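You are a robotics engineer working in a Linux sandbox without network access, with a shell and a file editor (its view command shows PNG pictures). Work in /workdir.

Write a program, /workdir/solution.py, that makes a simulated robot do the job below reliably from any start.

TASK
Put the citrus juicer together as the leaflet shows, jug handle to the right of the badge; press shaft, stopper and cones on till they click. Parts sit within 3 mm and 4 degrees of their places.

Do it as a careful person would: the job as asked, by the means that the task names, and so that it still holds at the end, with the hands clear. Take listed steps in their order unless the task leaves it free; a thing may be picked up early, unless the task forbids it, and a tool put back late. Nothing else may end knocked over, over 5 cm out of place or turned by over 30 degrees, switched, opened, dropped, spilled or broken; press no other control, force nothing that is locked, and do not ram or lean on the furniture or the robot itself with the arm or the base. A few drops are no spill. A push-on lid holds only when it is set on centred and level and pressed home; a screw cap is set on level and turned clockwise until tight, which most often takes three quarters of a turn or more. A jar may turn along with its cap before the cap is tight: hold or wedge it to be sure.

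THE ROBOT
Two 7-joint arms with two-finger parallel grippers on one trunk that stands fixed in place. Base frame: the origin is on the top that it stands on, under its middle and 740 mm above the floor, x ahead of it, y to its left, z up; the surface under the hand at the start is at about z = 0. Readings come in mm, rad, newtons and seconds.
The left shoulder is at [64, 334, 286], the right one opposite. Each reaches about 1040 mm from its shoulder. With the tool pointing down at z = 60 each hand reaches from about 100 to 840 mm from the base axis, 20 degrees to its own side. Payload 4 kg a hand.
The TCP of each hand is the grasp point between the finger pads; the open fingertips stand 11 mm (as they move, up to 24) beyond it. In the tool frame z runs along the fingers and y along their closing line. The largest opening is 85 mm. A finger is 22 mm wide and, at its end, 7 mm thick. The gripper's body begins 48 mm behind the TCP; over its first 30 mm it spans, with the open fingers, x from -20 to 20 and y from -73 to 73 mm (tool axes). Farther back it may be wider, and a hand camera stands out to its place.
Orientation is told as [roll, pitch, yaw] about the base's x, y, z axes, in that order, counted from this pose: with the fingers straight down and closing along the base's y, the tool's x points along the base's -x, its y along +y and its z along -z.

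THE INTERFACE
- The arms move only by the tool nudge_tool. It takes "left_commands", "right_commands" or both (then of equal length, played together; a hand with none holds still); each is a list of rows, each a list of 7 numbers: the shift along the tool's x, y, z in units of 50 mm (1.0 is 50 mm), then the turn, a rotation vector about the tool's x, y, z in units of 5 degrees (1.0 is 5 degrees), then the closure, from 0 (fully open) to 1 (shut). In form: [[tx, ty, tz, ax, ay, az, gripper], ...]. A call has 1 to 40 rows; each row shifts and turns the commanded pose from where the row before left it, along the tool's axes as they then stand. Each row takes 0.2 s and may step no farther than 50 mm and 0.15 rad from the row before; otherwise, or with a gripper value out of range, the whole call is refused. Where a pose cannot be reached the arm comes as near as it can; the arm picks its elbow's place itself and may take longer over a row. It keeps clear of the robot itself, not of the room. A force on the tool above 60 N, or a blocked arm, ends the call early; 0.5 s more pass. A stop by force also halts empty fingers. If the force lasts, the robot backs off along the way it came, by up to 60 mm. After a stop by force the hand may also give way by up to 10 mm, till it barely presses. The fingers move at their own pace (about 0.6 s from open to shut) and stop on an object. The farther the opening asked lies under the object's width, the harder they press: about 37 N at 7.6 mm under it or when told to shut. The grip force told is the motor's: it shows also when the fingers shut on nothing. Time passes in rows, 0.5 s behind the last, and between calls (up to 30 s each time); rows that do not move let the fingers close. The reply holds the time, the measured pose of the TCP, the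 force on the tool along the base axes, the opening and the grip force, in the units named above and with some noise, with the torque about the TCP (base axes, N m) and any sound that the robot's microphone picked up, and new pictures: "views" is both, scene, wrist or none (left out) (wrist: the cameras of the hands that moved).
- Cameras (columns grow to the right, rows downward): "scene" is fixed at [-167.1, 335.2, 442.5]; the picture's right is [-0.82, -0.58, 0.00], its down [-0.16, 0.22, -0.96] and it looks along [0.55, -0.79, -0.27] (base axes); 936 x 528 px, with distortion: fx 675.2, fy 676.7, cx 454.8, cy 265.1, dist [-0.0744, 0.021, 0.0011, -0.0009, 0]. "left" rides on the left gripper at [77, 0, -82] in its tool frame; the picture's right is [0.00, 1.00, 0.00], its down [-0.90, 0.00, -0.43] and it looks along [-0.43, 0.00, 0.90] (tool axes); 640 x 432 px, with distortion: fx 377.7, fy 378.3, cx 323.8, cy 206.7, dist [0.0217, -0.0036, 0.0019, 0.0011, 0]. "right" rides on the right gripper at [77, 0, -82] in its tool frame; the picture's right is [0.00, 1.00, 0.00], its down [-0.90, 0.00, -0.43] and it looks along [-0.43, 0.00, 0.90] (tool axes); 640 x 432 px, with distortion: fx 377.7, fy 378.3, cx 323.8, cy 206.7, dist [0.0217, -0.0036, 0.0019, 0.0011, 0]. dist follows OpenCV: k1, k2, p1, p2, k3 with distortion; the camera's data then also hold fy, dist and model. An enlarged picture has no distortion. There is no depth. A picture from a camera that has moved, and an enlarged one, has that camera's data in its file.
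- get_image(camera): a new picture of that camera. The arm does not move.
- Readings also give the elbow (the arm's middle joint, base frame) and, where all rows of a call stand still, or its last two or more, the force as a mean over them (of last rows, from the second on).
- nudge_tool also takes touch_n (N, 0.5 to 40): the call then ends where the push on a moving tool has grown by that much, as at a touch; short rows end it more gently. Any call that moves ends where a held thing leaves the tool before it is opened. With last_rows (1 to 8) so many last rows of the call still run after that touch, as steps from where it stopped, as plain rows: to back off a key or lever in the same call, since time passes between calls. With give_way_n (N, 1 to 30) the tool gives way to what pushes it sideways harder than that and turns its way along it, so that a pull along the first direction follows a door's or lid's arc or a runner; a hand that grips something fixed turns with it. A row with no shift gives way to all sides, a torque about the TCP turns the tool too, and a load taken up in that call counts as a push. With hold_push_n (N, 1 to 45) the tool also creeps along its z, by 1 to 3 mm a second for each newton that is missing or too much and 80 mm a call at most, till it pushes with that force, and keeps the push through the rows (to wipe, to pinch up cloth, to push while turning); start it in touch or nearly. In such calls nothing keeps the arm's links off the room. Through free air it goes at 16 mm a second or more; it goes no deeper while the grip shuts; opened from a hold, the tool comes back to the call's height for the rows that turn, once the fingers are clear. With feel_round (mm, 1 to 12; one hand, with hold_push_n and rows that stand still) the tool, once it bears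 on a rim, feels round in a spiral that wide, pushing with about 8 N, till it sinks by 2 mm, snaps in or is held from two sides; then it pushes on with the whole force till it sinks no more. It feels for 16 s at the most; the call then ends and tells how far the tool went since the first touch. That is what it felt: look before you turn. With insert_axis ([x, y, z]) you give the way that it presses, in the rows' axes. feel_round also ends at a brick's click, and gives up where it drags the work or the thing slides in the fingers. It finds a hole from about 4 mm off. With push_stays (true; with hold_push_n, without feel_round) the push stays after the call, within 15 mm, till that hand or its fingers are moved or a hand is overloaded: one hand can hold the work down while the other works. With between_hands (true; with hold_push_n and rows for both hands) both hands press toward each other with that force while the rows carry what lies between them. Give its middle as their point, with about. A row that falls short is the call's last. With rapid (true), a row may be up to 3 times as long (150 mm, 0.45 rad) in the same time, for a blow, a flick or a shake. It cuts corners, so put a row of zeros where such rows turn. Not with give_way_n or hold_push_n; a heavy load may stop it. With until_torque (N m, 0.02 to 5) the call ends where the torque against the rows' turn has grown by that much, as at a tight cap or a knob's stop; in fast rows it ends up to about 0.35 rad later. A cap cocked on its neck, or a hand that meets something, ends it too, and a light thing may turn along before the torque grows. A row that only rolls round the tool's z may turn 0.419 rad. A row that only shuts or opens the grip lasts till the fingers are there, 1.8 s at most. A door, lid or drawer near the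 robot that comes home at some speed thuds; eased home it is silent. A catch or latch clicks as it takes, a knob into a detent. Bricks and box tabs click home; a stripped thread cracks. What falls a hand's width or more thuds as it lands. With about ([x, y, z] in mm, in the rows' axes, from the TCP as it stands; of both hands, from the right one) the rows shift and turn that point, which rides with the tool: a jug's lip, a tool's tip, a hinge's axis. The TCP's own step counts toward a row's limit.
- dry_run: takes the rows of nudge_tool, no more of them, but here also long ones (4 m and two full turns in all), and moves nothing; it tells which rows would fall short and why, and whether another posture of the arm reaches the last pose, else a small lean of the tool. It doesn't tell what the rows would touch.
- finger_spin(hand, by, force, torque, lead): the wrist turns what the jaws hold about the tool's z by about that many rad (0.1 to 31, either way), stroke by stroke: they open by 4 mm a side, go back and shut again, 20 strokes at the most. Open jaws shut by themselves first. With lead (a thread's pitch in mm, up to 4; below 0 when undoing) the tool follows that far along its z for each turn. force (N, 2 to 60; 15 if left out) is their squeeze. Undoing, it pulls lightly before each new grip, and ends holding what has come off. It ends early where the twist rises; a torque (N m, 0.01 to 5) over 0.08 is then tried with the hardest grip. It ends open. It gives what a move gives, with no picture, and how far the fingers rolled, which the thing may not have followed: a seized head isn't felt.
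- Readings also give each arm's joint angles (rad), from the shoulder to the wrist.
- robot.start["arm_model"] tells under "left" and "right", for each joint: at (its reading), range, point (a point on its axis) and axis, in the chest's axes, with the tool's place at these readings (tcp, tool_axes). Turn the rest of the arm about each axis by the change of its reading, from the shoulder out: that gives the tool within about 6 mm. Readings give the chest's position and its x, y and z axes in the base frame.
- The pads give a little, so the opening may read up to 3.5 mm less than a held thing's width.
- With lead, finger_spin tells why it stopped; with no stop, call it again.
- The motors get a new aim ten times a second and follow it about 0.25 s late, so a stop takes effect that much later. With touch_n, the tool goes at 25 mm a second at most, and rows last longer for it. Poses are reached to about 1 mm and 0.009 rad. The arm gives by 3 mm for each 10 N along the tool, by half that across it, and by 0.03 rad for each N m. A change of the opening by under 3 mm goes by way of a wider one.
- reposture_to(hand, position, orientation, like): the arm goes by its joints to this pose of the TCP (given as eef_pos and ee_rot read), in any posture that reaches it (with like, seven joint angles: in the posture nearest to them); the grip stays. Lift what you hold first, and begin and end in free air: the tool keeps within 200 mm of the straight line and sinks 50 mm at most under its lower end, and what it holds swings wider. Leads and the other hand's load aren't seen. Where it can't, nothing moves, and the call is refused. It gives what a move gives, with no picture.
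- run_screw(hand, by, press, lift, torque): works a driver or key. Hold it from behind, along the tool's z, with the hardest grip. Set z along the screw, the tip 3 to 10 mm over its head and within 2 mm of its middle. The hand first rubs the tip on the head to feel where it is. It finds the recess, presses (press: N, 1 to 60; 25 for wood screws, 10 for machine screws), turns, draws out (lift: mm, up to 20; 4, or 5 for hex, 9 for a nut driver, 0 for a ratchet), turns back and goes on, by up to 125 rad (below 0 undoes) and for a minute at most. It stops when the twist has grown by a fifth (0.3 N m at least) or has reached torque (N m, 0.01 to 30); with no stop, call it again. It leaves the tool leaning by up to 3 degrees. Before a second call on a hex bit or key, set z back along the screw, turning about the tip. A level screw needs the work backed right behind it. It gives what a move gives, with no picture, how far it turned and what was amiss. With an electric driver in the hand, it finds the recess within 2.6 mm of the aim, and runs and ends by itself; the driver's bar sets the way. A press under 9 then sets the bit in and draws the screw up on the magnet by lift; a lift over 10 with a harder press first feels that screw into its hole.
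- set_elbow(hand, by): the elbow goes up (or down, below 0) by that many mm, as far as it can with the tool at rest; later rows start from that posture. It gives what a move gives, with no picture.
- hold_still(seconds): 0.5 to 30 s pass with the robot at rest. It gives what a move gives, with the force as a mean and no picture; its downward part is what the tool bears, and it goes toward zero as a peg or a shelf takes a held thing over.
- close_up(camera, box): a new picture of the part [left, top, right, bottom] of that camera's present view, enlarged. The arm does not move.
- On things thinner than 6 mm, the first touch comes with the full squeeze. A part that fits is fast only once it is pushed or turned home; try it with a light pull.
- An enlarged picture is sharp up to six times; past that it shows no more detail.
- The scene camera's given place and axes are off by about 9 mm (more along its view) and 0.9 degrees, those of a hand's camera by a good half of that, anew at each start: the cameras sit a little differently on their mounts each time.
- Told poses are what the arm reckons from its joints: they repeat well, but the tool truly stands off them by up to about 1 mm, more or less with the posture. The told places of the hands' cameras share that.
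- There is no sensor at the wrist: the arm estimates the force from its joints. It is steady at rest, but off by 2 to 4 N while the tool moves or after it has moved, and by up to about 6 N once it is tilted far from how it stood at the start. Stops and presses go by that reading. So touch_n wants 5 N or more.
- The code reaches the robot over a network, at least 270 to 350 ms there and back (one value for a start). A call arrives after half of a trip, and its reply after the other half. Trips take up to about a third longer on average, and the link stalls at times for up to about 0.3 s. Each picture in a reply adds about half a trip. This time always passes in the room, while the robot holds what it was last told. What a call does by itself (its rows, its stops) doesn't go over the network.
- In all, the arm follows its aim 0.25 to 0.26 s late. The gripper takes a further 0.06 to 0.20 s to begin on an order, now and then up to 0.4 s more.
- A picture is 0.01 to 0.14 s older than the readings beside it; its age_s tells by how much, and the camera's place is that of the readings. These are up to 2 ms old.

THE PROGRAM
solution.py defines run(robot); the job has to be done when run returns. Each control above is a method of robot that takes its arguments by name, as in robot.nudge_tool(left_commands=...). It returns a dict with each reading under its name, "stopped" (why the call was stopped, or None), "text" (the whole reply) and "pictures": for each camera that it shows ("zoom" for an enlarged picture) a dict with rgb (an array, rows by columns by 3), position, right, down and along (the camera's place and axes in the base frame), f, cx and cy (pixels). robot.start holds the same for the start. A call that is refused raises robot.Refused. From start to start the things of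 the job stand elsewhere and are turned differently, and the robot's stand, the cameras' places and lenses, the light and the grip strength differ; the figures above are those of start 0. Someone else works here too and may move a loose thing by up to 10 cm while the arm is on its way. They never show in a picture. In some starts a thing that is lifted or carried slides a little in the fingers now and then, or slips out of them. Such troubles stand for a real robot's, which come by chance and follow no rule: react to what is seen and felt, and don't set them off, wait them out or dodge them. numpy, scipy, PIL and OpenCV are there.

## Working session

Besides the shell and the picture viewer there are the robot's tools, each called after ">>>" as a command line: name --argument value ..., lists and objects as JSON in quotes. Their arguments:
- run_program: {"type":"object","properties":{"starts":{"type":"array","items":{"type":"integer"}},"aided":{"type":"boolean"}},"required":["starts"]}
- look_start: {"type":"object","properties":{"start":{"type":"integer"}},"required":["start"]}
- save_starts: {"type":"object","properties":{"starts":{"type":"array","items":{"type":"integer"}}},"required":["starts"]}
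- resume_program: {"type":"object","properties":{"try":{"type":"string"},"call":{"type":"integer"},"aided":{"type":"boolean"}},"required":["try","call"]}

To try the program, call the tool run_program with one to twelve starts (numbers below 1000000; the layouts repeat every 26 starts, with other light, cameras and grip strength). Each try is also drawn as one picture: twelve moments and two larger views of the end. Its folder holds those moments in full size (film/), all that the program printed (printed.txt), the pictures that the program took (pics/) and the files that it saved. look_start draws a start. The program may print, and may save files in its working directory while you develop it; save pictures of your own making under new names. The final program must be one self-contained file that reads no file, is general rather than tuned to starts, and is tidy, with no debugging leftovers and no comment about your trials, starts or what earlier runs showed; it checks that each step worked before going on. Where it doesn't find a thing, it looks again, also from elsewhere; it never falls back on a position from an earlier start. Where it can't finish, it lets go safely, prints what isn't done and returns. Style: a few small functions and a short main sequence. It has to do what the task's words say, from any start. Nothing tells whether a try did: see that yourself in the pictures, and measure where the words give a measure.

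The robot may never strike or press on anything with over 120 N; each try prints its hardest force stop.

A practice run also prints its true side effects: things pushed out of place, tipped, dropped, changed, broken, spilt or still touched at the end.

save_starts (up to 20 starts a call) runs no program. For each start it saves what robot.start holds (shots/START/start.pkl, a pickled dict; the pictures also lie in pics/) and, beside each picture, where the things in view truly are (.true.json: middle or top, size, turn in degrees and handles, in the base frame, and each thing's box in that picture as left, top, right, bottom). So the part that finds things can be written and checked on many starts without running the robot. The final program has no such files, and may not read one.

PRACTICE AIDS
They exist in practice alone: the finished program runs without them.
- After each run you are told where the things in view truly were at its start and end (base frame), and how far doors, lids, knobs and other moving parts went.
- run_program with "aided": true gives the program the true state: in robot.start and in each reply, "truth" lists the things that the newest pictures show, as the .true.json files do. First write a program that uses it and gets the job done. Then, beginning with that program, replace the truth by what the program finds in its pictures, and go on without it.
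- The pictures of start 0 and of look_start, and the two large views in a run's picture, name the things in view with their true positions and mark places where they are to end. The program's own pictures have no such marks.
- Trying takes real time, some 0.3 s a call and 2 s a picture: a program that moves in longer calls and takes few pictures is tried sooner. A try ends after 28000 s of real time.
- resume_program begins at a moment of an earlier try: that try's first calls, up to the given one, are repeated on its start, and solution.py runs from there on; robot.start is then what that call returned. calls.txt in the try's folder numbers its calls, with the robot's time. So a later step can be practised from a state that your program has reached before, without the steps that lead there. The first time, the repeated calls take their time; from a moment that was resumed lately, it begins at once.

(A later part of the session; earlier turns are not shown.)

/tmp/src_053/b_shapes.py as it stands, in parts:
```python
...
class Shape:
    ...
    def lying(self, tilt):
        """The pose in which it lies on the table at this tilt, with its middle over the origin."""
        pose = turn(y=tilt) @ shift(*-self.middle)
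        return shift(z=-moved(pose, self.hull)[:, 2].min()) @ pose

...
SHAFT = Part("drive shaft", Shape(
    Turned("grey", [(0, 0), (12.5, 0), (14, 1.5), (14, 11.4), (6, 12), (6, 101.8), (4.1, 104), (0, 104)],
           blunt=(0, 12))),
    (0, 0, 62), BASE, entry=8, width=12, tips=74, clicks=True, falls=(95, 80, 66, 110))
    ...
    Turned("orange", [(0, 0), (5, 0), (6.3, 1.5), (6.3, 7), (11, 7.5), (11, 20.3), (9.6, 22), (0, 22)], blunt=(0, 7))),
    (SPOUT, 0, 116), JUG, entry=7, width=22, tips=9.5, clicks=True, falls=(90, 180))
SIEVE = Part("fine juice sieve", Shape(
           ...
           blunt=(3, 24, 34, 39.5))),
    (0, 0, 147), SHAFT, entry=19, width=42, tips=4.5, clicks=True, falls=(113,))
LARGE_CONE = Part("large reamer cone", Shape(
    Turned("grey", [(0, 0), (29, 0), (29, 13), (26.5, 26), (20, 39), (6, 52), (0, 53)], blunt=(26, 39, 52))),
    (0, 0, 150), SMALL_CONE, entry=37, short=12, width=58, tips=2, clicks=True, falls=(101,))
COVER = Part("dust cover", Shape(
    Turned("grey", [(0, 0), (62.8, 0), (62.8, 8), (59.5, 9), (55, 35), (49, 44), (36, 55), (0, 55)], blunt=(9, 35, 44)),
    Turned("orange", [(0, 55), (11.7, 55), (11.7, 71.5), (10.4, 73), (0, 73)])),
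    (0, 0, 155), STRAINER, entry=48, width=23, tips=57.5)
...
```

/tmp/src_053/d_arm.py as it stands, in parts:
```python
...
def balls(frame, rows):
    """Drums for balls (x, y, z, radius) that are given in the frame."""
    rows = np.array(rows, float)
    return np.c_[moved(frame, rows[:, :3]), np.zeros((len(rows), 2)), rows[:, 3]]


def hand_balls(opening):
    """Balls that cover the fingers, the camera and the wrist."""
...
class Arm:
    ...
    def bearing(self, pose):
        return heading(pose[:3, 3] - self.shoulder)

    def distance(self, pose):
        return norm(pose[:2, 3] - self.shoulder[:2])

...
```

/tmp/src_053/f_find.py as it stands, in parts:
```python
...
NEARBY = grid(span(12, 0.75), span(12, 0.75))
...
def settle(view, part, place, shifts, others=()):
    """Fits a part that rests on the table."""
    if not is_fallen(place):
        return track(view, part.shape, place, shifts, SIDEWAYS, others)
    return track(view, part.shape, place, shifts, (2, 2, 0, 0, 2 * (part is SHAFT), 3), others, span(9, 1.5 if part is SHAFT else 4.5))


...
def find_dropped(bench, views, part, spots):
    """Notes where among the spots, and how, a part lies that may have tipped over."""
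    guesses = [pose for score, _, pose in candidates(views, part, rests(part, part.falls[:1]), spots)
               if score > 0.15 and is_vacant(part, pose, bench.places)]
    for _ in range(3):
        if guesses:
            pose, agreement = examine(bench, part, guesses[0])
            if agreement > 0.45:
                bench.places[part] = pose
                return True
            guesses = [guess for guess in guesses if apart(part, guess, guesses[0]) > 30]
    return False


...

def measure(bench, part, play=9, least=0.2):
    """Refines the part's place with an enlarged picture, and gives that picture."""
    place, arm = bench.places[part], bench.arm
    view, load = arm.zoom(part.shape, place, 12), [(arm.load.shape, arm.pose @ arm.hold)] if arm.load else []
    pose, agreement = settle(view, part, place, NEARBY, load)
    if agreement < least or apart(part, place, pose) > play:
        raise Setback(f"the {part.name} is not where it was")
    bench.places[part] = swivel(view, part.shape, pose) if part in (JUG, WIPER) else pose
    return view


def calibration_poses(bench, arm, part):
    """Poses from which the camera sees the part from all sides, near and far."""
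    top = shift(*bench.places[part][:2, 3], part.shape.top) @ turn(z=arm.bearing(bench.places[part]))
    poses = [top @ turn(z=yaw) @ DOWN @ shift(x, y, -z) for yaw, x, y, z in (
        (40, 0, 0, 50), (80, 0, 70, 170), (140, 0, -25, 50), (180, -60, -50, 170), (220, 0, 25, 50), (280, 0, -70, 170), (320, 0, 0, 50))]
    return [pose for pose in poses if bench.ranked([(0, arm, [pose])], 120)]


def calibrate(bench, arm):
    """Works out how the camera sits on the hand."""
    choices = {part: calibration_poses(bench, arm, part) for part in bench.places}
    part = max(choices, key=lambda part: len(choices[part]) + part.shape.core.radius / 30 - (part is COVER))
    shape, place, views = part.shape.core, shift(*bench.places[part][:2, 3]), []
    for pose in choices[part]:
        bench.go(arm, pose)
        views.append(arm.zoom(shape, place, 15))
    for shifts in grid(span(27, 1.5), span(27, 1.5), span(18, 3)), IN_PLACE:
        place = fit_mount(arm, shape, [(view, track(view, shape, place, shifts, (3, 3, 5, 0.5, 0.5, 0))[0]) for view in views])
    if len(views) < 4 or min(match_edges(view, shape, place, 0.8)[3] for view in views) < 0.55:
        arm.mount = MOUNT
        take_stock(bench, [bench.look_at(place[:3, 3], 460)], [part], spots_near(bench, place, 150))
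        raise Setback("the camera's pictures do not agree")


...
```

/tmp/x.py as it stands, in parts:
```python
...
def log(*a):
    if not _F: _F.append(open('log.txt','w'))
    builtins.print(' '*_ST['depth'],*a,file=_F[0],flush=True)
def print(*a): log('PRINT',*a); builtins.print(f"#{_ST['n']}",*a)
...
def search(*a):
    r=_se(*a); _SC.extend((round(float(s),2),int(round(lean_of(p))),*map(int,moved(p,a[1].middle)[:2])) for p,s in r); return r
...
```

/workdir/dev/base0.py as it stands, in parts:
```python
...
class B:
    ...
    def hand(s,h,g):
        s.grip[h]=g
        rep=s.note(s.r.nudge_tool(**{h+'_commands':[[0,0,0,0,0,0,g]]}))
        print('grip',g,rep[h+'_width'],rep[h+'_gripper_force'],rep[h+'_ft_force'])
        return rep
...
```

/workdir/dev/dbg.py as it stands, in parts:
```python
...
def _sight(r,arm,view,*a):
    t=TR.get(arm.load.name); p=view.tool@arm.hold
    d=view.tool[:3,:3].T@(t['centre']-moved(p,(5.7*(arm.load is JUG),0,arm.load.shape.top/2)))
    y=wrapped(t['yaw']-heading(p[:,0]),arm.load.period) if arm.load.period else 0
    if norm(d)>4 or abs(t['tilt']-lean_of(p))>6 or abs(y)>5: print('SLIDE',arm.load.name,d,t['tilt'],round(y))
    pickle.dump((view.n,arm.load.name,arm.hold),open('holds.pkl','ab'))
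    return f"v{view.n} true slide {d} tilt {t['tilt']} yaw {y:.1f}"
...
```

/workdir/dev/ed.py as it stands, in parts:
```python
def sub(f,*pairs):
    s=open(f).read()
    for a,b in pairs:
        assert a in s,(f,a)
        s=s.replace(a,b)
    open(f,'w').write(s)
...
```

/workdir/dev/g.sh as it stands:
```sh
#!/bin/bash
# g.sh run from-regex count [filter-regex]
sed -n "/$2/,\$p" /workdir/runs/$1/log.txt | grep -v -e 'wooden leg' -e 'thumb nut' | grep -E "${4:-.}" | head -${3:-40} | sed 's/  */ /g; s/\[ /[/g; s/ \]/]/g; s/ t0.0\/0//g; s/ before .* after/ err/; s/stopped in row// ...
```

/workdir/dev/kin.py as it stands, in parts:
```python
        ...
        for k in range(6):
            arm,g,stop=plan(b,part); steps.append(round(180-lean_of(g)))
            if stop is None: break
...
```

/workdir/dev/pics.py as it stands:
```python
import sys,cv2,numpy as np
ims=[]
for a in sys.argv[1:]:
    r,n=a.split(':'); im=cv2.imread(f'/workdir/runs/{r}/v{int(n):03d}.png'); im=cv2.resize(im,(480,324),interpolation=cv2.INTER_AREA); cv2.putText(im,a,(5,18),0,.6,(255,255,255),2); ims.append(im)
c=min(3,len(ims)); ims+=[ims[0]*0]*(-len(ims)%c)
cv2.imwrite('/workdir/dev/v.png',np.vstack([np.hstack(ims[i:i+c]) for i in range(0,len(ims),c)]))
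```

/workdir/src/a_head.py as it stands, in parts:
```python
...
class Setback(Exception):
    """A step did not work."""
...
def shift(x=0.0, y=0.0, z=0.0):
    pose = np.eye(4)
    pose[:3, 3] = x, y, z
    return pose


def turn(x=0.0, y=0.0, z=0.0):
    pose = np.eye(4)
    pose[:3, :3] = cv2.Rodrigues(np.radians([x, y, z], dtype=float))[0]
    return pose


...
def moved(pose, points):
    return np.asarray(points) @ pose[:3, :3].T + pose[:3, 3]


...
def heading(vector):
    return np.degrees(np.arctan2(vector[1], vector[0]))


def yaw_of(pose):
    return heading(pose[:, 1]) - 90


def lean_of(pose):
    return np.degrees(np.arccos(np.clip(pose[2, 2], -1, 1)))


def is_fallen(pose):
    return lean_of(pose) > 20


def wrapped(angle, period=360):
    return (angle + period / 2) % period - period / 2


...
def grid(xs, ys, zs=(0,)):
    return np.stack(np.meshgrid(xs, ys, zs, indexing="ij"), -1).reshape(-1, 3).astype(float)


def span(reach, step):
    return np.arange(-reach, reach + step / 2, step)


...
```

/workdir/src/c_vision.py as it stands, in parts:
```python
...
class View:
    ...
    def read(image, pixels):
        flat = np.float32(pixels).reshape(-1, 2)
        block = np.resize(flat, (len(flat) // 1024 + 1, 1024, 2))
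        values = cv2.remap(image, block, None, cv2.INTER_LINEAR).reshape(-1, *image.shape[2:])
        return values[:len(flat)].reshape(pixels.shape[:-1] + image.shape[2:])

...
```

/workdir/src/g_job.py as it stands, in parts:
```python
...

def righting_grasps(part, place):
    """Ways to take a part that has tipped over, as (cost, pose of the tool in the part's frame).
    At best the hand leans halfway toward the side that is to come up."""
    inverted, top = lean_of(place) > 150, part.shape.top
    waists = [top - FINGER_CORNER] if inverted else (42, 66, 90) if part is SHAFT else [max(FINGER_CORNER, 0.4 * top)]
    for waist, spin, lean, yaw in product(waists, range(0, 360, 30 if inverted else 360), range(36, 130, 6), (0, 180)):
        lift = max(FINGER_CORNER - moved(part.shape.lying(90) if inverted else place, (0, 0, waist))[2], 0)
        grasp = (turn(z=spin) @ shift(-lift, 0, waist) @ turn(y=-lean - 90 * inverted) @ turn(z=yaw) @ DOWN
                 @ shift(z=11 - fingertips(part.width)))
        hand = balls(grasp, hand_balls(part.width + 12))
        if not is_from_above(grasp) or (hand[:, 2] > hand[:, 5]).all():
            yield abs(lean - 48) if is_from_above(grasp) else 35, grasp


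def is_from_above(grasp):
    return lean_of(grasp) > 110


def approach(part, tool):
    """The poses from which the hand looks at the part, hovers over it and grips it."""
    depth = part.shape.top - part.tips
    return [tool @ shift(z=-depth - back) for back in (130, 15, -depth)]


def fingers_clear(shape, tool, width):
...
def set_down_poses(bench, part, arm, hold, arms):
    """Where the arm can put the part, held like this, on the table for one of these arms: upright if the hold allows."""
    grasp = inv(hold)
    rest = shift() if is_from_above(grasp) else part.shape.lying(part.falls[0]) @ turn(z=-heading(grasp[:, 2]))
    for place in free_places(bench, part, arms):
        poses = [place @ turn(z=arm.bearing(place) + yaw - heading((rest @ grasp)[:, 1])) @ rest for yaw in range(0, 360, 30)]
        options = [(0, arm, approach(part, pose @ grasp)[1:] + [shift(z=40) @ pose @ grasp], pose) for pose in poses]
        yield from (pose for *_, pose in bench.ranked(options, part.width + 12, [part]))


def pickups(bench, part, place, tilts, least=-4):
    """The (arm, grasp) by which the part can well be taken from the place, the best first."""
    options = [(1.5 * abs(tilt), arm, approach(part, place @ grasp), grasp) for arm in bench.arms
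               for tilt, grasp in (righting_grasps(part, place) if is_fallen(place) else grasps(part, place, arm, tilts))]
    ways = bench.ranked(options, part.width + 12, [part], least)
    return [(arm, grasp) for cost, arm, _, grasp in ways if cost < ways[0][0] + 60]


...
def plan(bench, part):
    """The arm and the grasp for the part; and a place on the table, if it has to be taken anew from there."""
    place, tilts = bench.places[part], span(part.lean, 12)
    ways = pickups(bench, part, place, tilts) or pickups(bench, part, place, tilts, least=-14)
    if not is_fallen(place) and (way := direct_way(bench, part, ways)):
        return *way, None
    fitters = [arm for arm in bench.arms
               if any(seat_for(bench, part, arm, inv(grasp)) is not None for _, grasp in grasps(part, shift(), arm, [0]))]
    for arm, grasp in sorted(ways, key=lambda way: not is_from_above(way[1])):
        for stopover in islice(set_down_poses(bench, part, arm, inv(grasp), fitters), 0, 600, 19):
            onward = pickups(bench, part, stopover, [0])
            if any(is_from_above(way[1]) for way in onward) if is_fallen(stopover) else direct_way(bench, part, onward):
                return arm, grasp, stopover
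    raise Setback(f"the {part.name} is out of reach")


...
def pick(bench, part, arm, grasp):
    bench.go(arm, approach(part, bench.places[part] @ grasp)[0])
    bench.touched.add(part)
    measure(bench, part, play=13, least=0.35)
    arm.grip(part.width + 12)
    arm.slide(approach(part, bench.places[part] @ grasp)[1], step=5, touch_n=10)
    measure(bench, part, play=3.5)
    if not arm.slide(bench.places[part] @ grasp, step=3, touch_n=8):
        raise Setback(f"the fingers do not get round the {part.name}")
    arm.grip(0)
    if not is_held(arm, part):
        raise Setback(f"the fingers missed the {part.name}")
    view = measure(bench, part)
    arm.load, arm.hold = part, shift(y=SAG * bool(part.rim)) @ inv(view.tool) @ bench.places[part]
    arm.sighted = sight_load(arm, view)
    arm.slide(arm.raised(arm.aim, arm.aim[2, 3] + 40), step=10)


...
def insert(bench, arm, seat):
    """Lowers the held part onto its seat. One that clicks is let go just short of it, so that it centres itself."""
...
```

```bash
cd /workdir && grep -A22 Traceback runs/054_start75/log.txt | tail -9; cat > /tmp/ex.py <<'E'
import re,glob,sys,collections
D=collections.defaultdict(list)
for f in sorted(glob.glob('/workdir/runs/'+sys.argv[1]+'/log.txt')):
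    L=open(f).read().split('\n')
    for i,l in enumerate(L):
        if '> examine' in l:
            ind=len(l)-len(l.lstrip()); best=(0,'')
            for m in L[i+1:]:
                if len(m)-len(m.lstrip())<=ind: break
                a=re.search(r'agr (\S+) .* after \[(.*?)\].* t(\S+)/(\S+)',m)
                if a and float(a[1])>best[0]:
                    e=sum(float(x)**2 for x in a[2].split())**.5
                    best=(float(a[1]),'' if e<3 and abs(float(a[3])-float(a[4]))<8 else f'X{e:.0f}/{a[3]}/{a[4]}')
            D[l.split('examine')[1]].append(best)
for k,v in D.items(): print(k,' '.join(f'{a}{b}' for a,b in sorted(v) if a>0.3))
E
python /tmp/ex.py '0[45]*'; dev/g.sh 054_start75 '#81 ' 75 '^ *(#|PRINT|plan|> (pick|set|rel))' | sed -n '1,22p' | cut -c1-150; grep -B2 'PRINT Setback: the drive shaft is not' runs/054_start75/log.txt | grep fit| sed 's/  */ /g'
```

```text
           ~^^^^^^^^
  File "solution.py", line 1328, in add_part
    bring(bench, part)
    ~~~~~^^^^^^^^^^^^^
  File "solution.py", line 1309, in bring
    calibrate(bench, arm)
    ~~~~~~~~~^^^^^^^^^^^^
  File "solution.py", line 1452, in g
    try: r=f(*a,**k)
 drive shaft 0.31X249/110.2/74 0.31X255/64.7/74 0.32X241/66.5/74 0.37X251/110.2/74 0.39X231/109.3/74 0.4X245/109.9/74 0.4X249/111.2/74 0.43X249/110.5/74 0.54 0.59 0.59 0.61 0.61 0.61 0.62 0.63 0.63 0.63 0.65 0.65 0.65 0.68 0.69 0.7 0.71 0.72 0.72 0.73 0.73 0.74 0.77 0.79 0.79 0.79 0.79 0.79 0.8 0.82 0.84 0.85 0.87 0.88
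 spout stopper 0.31X2/90.0/64 0.32X4/0.0/56 0.33X2/0.0/64 0.33X2/0.0/64 0.33X3/0.0/56 0.34X2/0.0/64 0.34X2/0.0/64 0.35X2/0.0/64 0.35X2/0.0/64 0.35X2/0.0/64 0.35X2/90.0/64 0.35X4/0.0/56 0.35X4/0.0/56 0.36X2/0.0/64 0.36X4/0.0/56 0.37X2/0.0/64 0.37X6/180.0/56 0.38X2/0.0/64 0.39X0/90.0/55 0.39X2/0.0/64 0.39X2/0.0/64 0.4X3/0.0/64 0.41X0/0.0/55 0.41X0/90.0/55 0.43X0/0.0/55 0.43X2/0.0/64 0.45X3/0.0/56 0.46X4/0.0/56 0.49X4/0.0/56 0.5X4/0.0/56 0.54 0.56 0.57 0.6 0.63 0.65 0.67 0.72 0.83 0.84 0.85 0.85 0.86 0.86 0.86 0.87 0.87 0.91 0.91 0.91 0.91 0.92
 small reamer cone 0.52 0.57 0.58 0.61 0.75 0.75 0.78 0.82
 large reamer cone 0.33X3/101.0/118 0.33X6/101.0/119 0.33X6/101.0/119 0.34X14/101.0/118 0.35X12/101.0/119 0.36X9/0.0/119 0.38X3/101.0/118 0.38X9/0.0/119 0.4X6/0.0/119 0.41X721/0.0/118 0.42X8/0.0/118 0.43X11/0.0/134 0.43X718/0.0/134 0.44X7/0.0/119 0.44X9/0.0/119 0.48X9/0.0/119 0.49X434/0.0/119 0.52X435/0.0/119 0.52X5/0.0/134 0.52X8/0.0/118 0.52X9/0.0/119 0.53X7/0.0/119 0.56X435/0.0/119 0.64X561/0.0/119 0.65X853/0.0/118 0.72 0.79 0.81
 fit v111 drive shaft [ 392.2 -378.6 14.9] d [-0.1 -0.8 1.1] [-1. 0.1 -0.1] agr 0.50 before [ 6.6 -10.8 0.4] t94.9/95 after [ 5.9 -10. 0.4] t94.9/95 (0.0s)
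 fit v132 drive shaft [ 393.2 -379.7 12.6] d [-0.8 -0. 0.4] [-0.1 0.9 -0. ] agr 0.58 before [ 6.8 -11.4 0.4] t91.6/95 after [ 6.6 -11.1 0.4] t92.4/95 (0.0s)
 fit v153 drive shaft [ 393.1 -379.5 12.7] d [-0.8 -0.2 -0.7] [-0.1 0.9 -0. ] agr 0.56 before [ 6.1 -10.3 0.4] t91.6/95 after [ 6.5 -10.9 0.4] t92.5/95 (0.0s)
```

```bash
cd /workdir && dev/g.sh 054_start75 '#8[2-9] ' 200 '^ *(#|PRINT|plan|fit v(8[5-9]|9[0-5]|1[01][0-9]) |> (pick|set|rel))' | grep -v 'fit v10[0-3]' | sed -n '1,36p' | cut -c1-170; python dev/pics.py 054_start75:111 054_start75:132
```

```text
 #82 t208 rep r [482.4, -334.3, 189.8] [-0.1 -3.9 -177.9] F [-1.1, 0.0, -0.7] w 85.2 0.0 
 #84 t210 nud r [482.4, -334.2, 189.7] [-0.1 -3.9 -177.9] F [0.9, -0.5, -0.2] w 24.5 0.1 
 #85 t216 nud r [473.2, -335.3, 75.4] [-0.1 -3.1 -178.2] F [0.2, 0.4, -0.2] w 24.8 0.0 {'touch_n': 10} 
 fit v86 drive shaft [379.5 -337.9 13.9] d [-0.7 -0.2 0.1] [-0. 0.8 -0.] agr 0.73 err [-1.6 0.7 0.4] t93.9/95 (0.0s)
 #87 t220 nud r [470.7, -334.9, 30.1] [0.2 -3.6 -178.2] F [0.5, 0.0, 0.2] w 24.5 0.1 {'touch_n': 8} 
 #88 t222 nud r [470.5, -335.0, 30.1] [-0.3 -3.8 -178.2] F [0.5, 0.1, -0.1] w 11.5 26.7 
 fit v89 drive shaft [382.1 -337.9 14.9] d [-0.9 0.1 -1.2] [-0. 1.1 -0.] agr 0.77 err [-0.1 -0.2 0.4] t94.9/95 (0.0s)
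 fit v89 drive shaft [382.2 -337.9 16.3] d [-1.4 -0. -0.] [-0. 0.8 0.] agr 0.78 err [-0.1 -0.2 1.1] t95.8/95 (0.0s)
 #90 t225 nud r [470.7, -335.1, 70.5] [-0.3 -3.8 -178.2] F [1.1, -1.8, 0.4] w 11.5 26.8 
 > set_down right
 #91 t226 rep r [470.9, -334.9, 90.1] [-0.3 -3.8 -178.2] F [1.1, -0.3, 0.3] w 11.5 27.2 
 #92 t232 rep r [341.0, -292.7, 89.6] [-0.3 -3.9 -59.] F [0.4, -0.9, -1.1] w 11.5 26.9 
 #93 t233 rep r [341.1, -292.4, 55.0] [-0.4 -3.9 -59.] F [0.3, 0.0, 0.6] w 11.5 26.5 
 fit v94 drive shaft [386.7 -368.8 38.8] d [1. 0.2 -0.5] [0. -0.1 0.2] agr 0.79 err [0. -0.4 -0.6] t94.8/95 (0.0s)
 #95 t241 nud r [341.1, -292.7, 30.2] [-0.3 -3.8 -59.] F [-1.0, 0.7, 1.8] w 11.5 26.8 {'touch_n': 7} [' 31 : TOUCH']
 > release right
 #96 t242 nud r [341.1, -292.7, 30.1] [-0.4 -3.8 -59.] F [0.1, 0.1, 1.2] w 24.8 0.0 
 #97 t244 nud r [340.4, -290.3, 75.0] [-0.3 -3.9 -59.] F [0.2, -1.2, -0.6] w 24.8 0.0 
 #98 t246 nud r [339.1, -289.9, 74.8] [-0.3 -3.9 -59.] F [0.6, -0.2, 0.6] w 85.2 0.1 
 #99 t250 rep r [361.0, -308.3, 355.2] [0. 0. -66.7] F [1.0, -0.3, -0.4] w 85.2 0.1 
 #101 t256 rep r [362.1, -325.3, 156.3] [-0.1 0.2 -38.8] F [3.2, -0.4, 0.2] w 85.2 0.1 
 PRINT hunt drive shaft True [-0.2 -0.4 0.4] t97.7/95
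 plan right tilt 48 r 328 stopover [359.3 -354.] (0.3s)
 > pick drive shaft right
 #104 t270 rep r [273.3, -176.8, 128.4] [0. -49.8 -59.5] F [0.6, -0.2, 0.1] w 85.2 0.0 
 fit v105 drive shaft [385.6 -366.4 15.5] d [1.9 -0.4 0.2] [-0.6 -2.1 -0.1] agr 0.70 err [-1.1 2. 0.4] t95.6/95 (0.0s)
 #106 t273 nud r [273.2, -176.8, 128.4] [0. -49.8 -59.5] F [1.7, -0.5, 0.5] w 24.5 0.0 
 #107 t278 nud r [316.8, -251.9, 57.5] [-0.2 -47.9 -59.] F [0.7, -0.1, 0.0] w 24.5 0.1 {'touch_n': 10} 
 fit v108 drive shaft [386.5 -368. 14.8] d [0.4 0. 2.6] [0.1 -0.7 0.] agr 0.79 err [-0.2 0.4 0.4] t94.9/95 (0.0s)
 #109 t283 nud r [335.3, -282.2, 27.4] [-0.3 -46.9 -59.] F [1.8, 0.8, -0.2] w 24.5 0.1 {'touch_n': 8} 
 #110 t284 nud r [335.2, -282.0, 27.5] [-0.3 -46.9 -58.9] F [1.3, 0.1, -0.4] w 11.5 26.9 
 fit v111 drive shaft [392.2 -378.6 14.9] d [-0.1 -0.8 1.1] [-1. 0.1 -0.1] agr 0.50 err [5.9 -10. 0.4] t94.9/95 (0.0s)
 PRINT Setback: the drive shaft is not where it was
 #112 t287 nud r [335.2, -282.0, 27.5] [-0.3 -46.9 -58.9] F [0.7, -0.7, -0.2] w 23.5 0.1 
 #113 t288 nud r [319.0, -256.4, 55.3] [0. -46.8 -58.9] F [0.4, -0.7, 0.4] w 23.5 0.0 
 #114 t290 nud r [319.1, -256.6, 55.1] [-0.1 -46.8 -58.9] F [1.0, 0.1, -1.0] w 85.2 0.1 
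```

```bash
cd /workdir && python - <<'E'
import sys; sys.path.insert(0,'dev')
from ed import *
sub('src/b_shapes.py',('falls=(90, 180)','falls=(90, 180, 56, 64)'),('falls=(113,)','falls=(115,)'),('falls=(101,)','falls=(119, 134, 101)'))
sub('src/f_find.py',('(2, 2, 0, 0, 2 * (part is SHAFT), 3)','(2, 2, 0, 0, 2, 3)'),('if agreement > 0.45:','if agreement > 0.48:'),
('def measure(bench, part, play=9, least=0.2):','def measure(bench, part, play=9, least=0.2, shifts=NEARBY):'),('settle(view, part, place, NEARBY, load)','settle(view, part, place, shifts, load)'),
('''def calibrate(bench, arm):
    """Works out how the camera sits on the hand."""
    choices = {part: calibration_poses(bench, arm, part) for part in bench.places}
    part = max(choices, key=lambda part: len(choices[part]) + part.shape.core.radius / 30 - (part is COVER))
''','''def calibration_choices(bench, arm):
    choices = {part: calibration_poses(bench, arm, part) for part, place in bench.places.items()
               if not is_fallen(place) and place[2, 3] < 3}
    return {part: poses for part, poses in choices.items() if len(poses) > 3}


def calibrate(bench, arm):
    """Works out how the camera sits on the hand."""
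    if not (choices := calibration_choices(bench, arm)):
        raise Setback("the camera has nothing to be checked on")
    part = max(choices, key=lambda part: len(choices[part]) + part.shape.core.radius / 30 - (part is COVER))
'''),('if len(views) < 4 or min(','if min('))
sub('src/g_job.py',('''def righting_grasps(part, place):''','''def is_from_above(grasp):
    return lean_of(grasp) > 110


def rest_for(part, grasp):
    """The pose in which the part can be put down with this grasp: upright, or else on its side."""
    return shift() if is_from_above(grasp) else part.shape.lying(part.falls[0]) @ turn(z=-heading(grasp[:, 2]))


def righting_grasps(part, place):'''),
('''        hand = balls(grasp, hand_balls(part.width + 12))
        if not is_from_above(grasp) or (hand[:, 2] > hand[:, 5]).all():
            yield abs(lean - 48) if is_from_above(grasp) else 35, grasp


def is_from_above(grasp):
    return lean_of(grasp) > 110
''','''        hand = balls(rest_for(part, grasp) @ grasp, hand_balls(part.width + 12))
        if (hand[:, 2] > hand[:, 5]).all():
            yield min(abs(lean - 48), 30), grasp
'''),
('''    grasp = inv(hold)
    rest = shift() if is_from_above(grasp) else part.shape.lying(part.falls[0]) @ turn(z=-heading(grasp[:, 2]))
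''','''    grasp, rest = inv(hold), rest_for(part, inv(hold))
'''),
('def pickups(bench, part, place, tilts, least=-4):','def pickups(bench, part, place, arms, tilts, least=-4):'),('place @ grasp), grasp) for arm in bench.arms\n','place @ grasp), grasp) for arm in arms\n'),
('''    ways = pickups(bench, part, place, tilts) or pickups(bench, part, place, tilts, least=-14)
''','''    arms = [arm for arm in bench.arms if arm in bench.calibrated or calibration_choices(bench, arm)]
    ways = pickups(bench, part, place, arms, tilts) or pickups(bench, part, place, arms, tilts, least=-14)
'''),('fitters = [arm for arm in bench.arms','fitters = [arm for arm in arms'),('pickups(bench, part, stopover, [0])','pickups(bench, part, stopover, arms, [0])'),
('    view = measure(bench, part)\n','    view = measure(bench, part, shifts=moved(turn(z=yaw_of(arm.pose)), grid(span(1.5, 0.75), span(7.5, 0.75))))\n'))
E
f(){ timeout 280 python -u dev/kin.py "$1" $2 $3 2>&1 | sed 's/ ok gap [0-9]*//g' | cut -c1-1500; }
(f 'spout stopper' 56 2 > /tmp/k1 &  f 'spout stopper' 180 1 > /tmp/k2; wait; f 'spout stopper' 90 2 > /tmp/k3 & f 'large reamer cone' 119 2 > /tmp/k4; wait); cat /tmp/k[1-4]
```

```text
27 [48, 12] 2s | 29 [102, 48] y for the hand [-0.04  0.69  0.    2.36  1.29 -0.7  -0.13] [-0.9   1.09  0.    1.27  0.49  1.5   0.46] ends [46, 16] [[46, -44, 16], [-16, 73, 16]] gap 25 28s | 31 [48, 0] 1s | 33 [48, 0] 1s | 37 [48, 0] 2s | 39 [36, 0] 1s | 41 [78, 48, 0] 13s | 35 [48, 0] 2s | 44 [66, 0] 2s | 46 [48, 0] 1s | 48 [48, 0] 1s | 50 [48, 0] 2s | Counter({'ok': 11, 'y for the hand': 1})
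26 [] s out of reach gap 63 15s | 27 [138, 66, 0] 3s | 28 [156, 66, 0] 38s | 29 [] s out of reach gap 11 3s | 30 [] s out of reach gap 39 46s | 31 [156, 66, 0] 6s | 32 [] s out of reach gap 69 23s | 33 [132, 54, 0] 72s | 34 [] s out of reach gap 6 33s | 
27 [96, 48, 0] 2s | 29 [126, 48, 0] 17s | 31 [90, 48, 0] 2s | 33 [42, 0] 1s | 37 [66, 0] 2s | 39 [48, 0] 2s | 41 [114, 48, 0] 3s | 35 [66, 0] 6s | 44 [102, 66, 0] 3s | 46 [66, 0] 2s | 48 [48, 0] 2s | 50 [66, 0] 2s | Counter({'ok': 12})
27 [120, 66, 0] 2s | 29 [120, 66, 0] 16s | 31 [90, 66, 0] 2s | 33 [126, 66, 0] 2s | 37 [120, 48, 0] 2s | 39 [126] y for the hand [0.76 0.46 0.   2.22 0.26 0.4  1.95] [0.81 0.8  0.   1.5  0.1  0.73 2.51] ends [13, 43] [[0, -13, 43], [-10, 99, 43]] gap 13 33s | 41 [120, 66, 0] 8s | 35 [120, 66, 0] 1s | 44 [114, 66, 0] 8s | 46 [66, 0] 9s | 48 [120, 66, 0] 8s | 50 [120, 66, 0] 7s | Counter({'ok': 11, 'y for the hand': 1})
```

```bash
cd /workdir && cat > /tmp/k2.py <<'E'
import sys
sys.argv=['','spout stopper','180','1']
src=open('/workdir/dev/kin.py').read()
src=src.replace("arm,g,stop=plan(b,part);","""W=pickups(b,part,b.places[part],b.arms,[0]); print(s,len(W),collections.Counter((a.side[0],round(180-lean_of(g_)),int(np.sign(g_[2,0]))) for a,g_ in W))
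            for a,g_ in W[:4]:
                S=list(islice(set_down_poses(b,part,a,inv(g_),[a]),0,600,19)); print(round(180-lean_of(g_)),len(S),[(round(wrapped(heading(q[:,2])-a.bearing(q))),round(a.distance(q)),min([round(180-lean_of(w[1])) for w in pickups(b,part,q,b.arms,[0])],default=0)) for q in S[:12]])
            if s>26: sys.exit()
            break
            pass;""")
exec(src)
E
timeout 200 python /tmp/k2.py 2>&1 | cut -c1-500
```

```text
26 9 Counter({('r', 138, -1): 3, ('r', 138, 1): 1, ('r', 144, 1): 1, ('r', 150, 1): 1, ('r', 156, 1): 1, ('r', 132, 1): 1, ('r', 132, -1): 1})
138 27 [(91, 636, 0), (91, 583, 0), (91, 603, 0), (91, 557, 0), (61, 589, 0), (-91, 546, 0), (-121, 521, 0), (61, 531, 0), (-91, 581, 0), (61, 523, 0), (-91, 607, 0), (61, 572, 0)]
138 23 [(91, 636, 0), (61, 626, 0), (-61, 597, 0), (61, 611, 0), (91, 516, 0), (121, 508, 0), (61, 523, 0), (31, 598, 0), (-61, 629, 0), (-121, 476, 0), (91, 634, 0), (61, 458, 0)]
144 22 [(91, 636, 0), (61, 577, 0), (61, 597, 0), (31, 565, 0), (-61, 611, 0), (61, 510, 0), (31, 601, 0), (31, 498, 0), (91, 552, 0), (61, 494, 0), (-61, 629, 0), (91, 451, 0)]
138 23 [(91, 636, 0), (61, 626, 0), (-61, 597, 0), (61, 611, 0), (91, 516, 0), (121, 508, 0), (61, 523, 0), (31, 598, 0), (61, 629, 0), (-121, 476, 0), (-91, 634, 0), (61, 458, 0)]
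26 [] ok gap 63 6s | 27 28 Counter({('r', 150, 1): 6, ('r', 156, 1): 5, ('r', 144, 1): 4, ('l', 156, 1): 4, ('r', 138, -1): 3, ('l', 150, 1): 2, ('r', 138, 1): 1, ('l', 138, -1): 1, ('l', 132, -1): 1, ('l', 144, 1): 1})
138 8 [(-151, 391, 96), (-121, 527, 36), (-61, 546, 72), (91, 497, 54), (151, 392, 96), (-31, 590, 42), (91, 473, 78), (91, 532, 72)]
144 11 [(-92, 382, 108), (-61, 527, 60), (92, 358, 84), (0, 562, 60), (-31, 584, 72), (91, 488, 60), (121, 418, 78), (-61, 594, 60), (61, 549, 84), (91, 540, 84), (61, 527, 90)]
150 5 [(92, 386, 36), (-61, 542, 60), (91, 535, 72), (91, 476, 72), (91, 502, 78)]
138 15 [(-92, 382, 108), (-121, 520, 42), (0, 511, 42), (61, 482, 42), (-91, 554, 72), (31, 538, 42), (0, 563, 66), (-31, 584, 72), (-31, 564, 42), (0, 514, 72), (-61, 581, 60), (-61, 558, 54)]
```

```bash
cd /workdir && python - <<'E'
import sys; sys.path.insert(0,'dev')
from ed import *
sub('src/g_job.py',('range(0, 360, 30 if inverted else 360), range(36','range(0, 360, 30) if inverted else [heading(-place[2])], range(36'))
E
f(){ timeout 250 python -u dev/kin.py "$1" $2 $3 2>&1 | sed 's/ ok gap [0-9]*//g' | cut -c1-1500; }
f 'spout stopper' 180 1; dev/mk.sh dev/dbg.py; python -c "import solution"; sed -i "s/print('SLIDE'/log('SLIDE'/" dev/dbg.py; dev/mk.sh dev/dbg.py
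```

```text
26 [138, 66, 0] 3s | 27 [138, 66, 0] 4s | 28 [138, 48, 0] 3s | 29 [138, 48, 0] 5s | 30 [138, 60, 0] 5s | 31 [150, 66, 0] 3s | 32 [138, 66] y for the hand [-0.65  0.95  0.    1.22 -0.33  1.27 -0.71] [-1.37  1.09  0.    2.28 -0.97 -1.27 -0.21] ends [57, 30] [[57, -50, 30], [57, -117, 30]] gap 69 31s | 33 [138, 48, 0] 2s | 34 [138, 48, 0] 3s | 36 [138, 60, 0] 9s | 37 [144, 54, 0] 3s | 38 [138, 48, 0] 3s | 39 [138, 48, 0] 3s | 40 [138, 48, 0] 2s | 41 [156, 66, 0] 3s | 42 [144, 48, 0] 22s | 35 [150, 48, 0] 12s | 44 [138, 66, 0] 4s | 45 [138, 48, 0] 2s | 46 [150, 66, 0] 4s | 47 [138, 60, 0] 5s | 48 [138, 66, 0] 3s | 49 [138, 66, 0] 2s | 50 [144] y for the hand [ 0.04  0.63  0.    2.29 -0.94  0.73 -0.3 ] [ 0.07  0.94  0.    1.95 -1.33  0.98  2.83] ends [15, 23] [[-4, -13, 23], [-14, 118, 23]] gap 15 28s | 51 [138, 48, 0] 2s | Counter({'ok': 23, 'y for the hand': 2})
```

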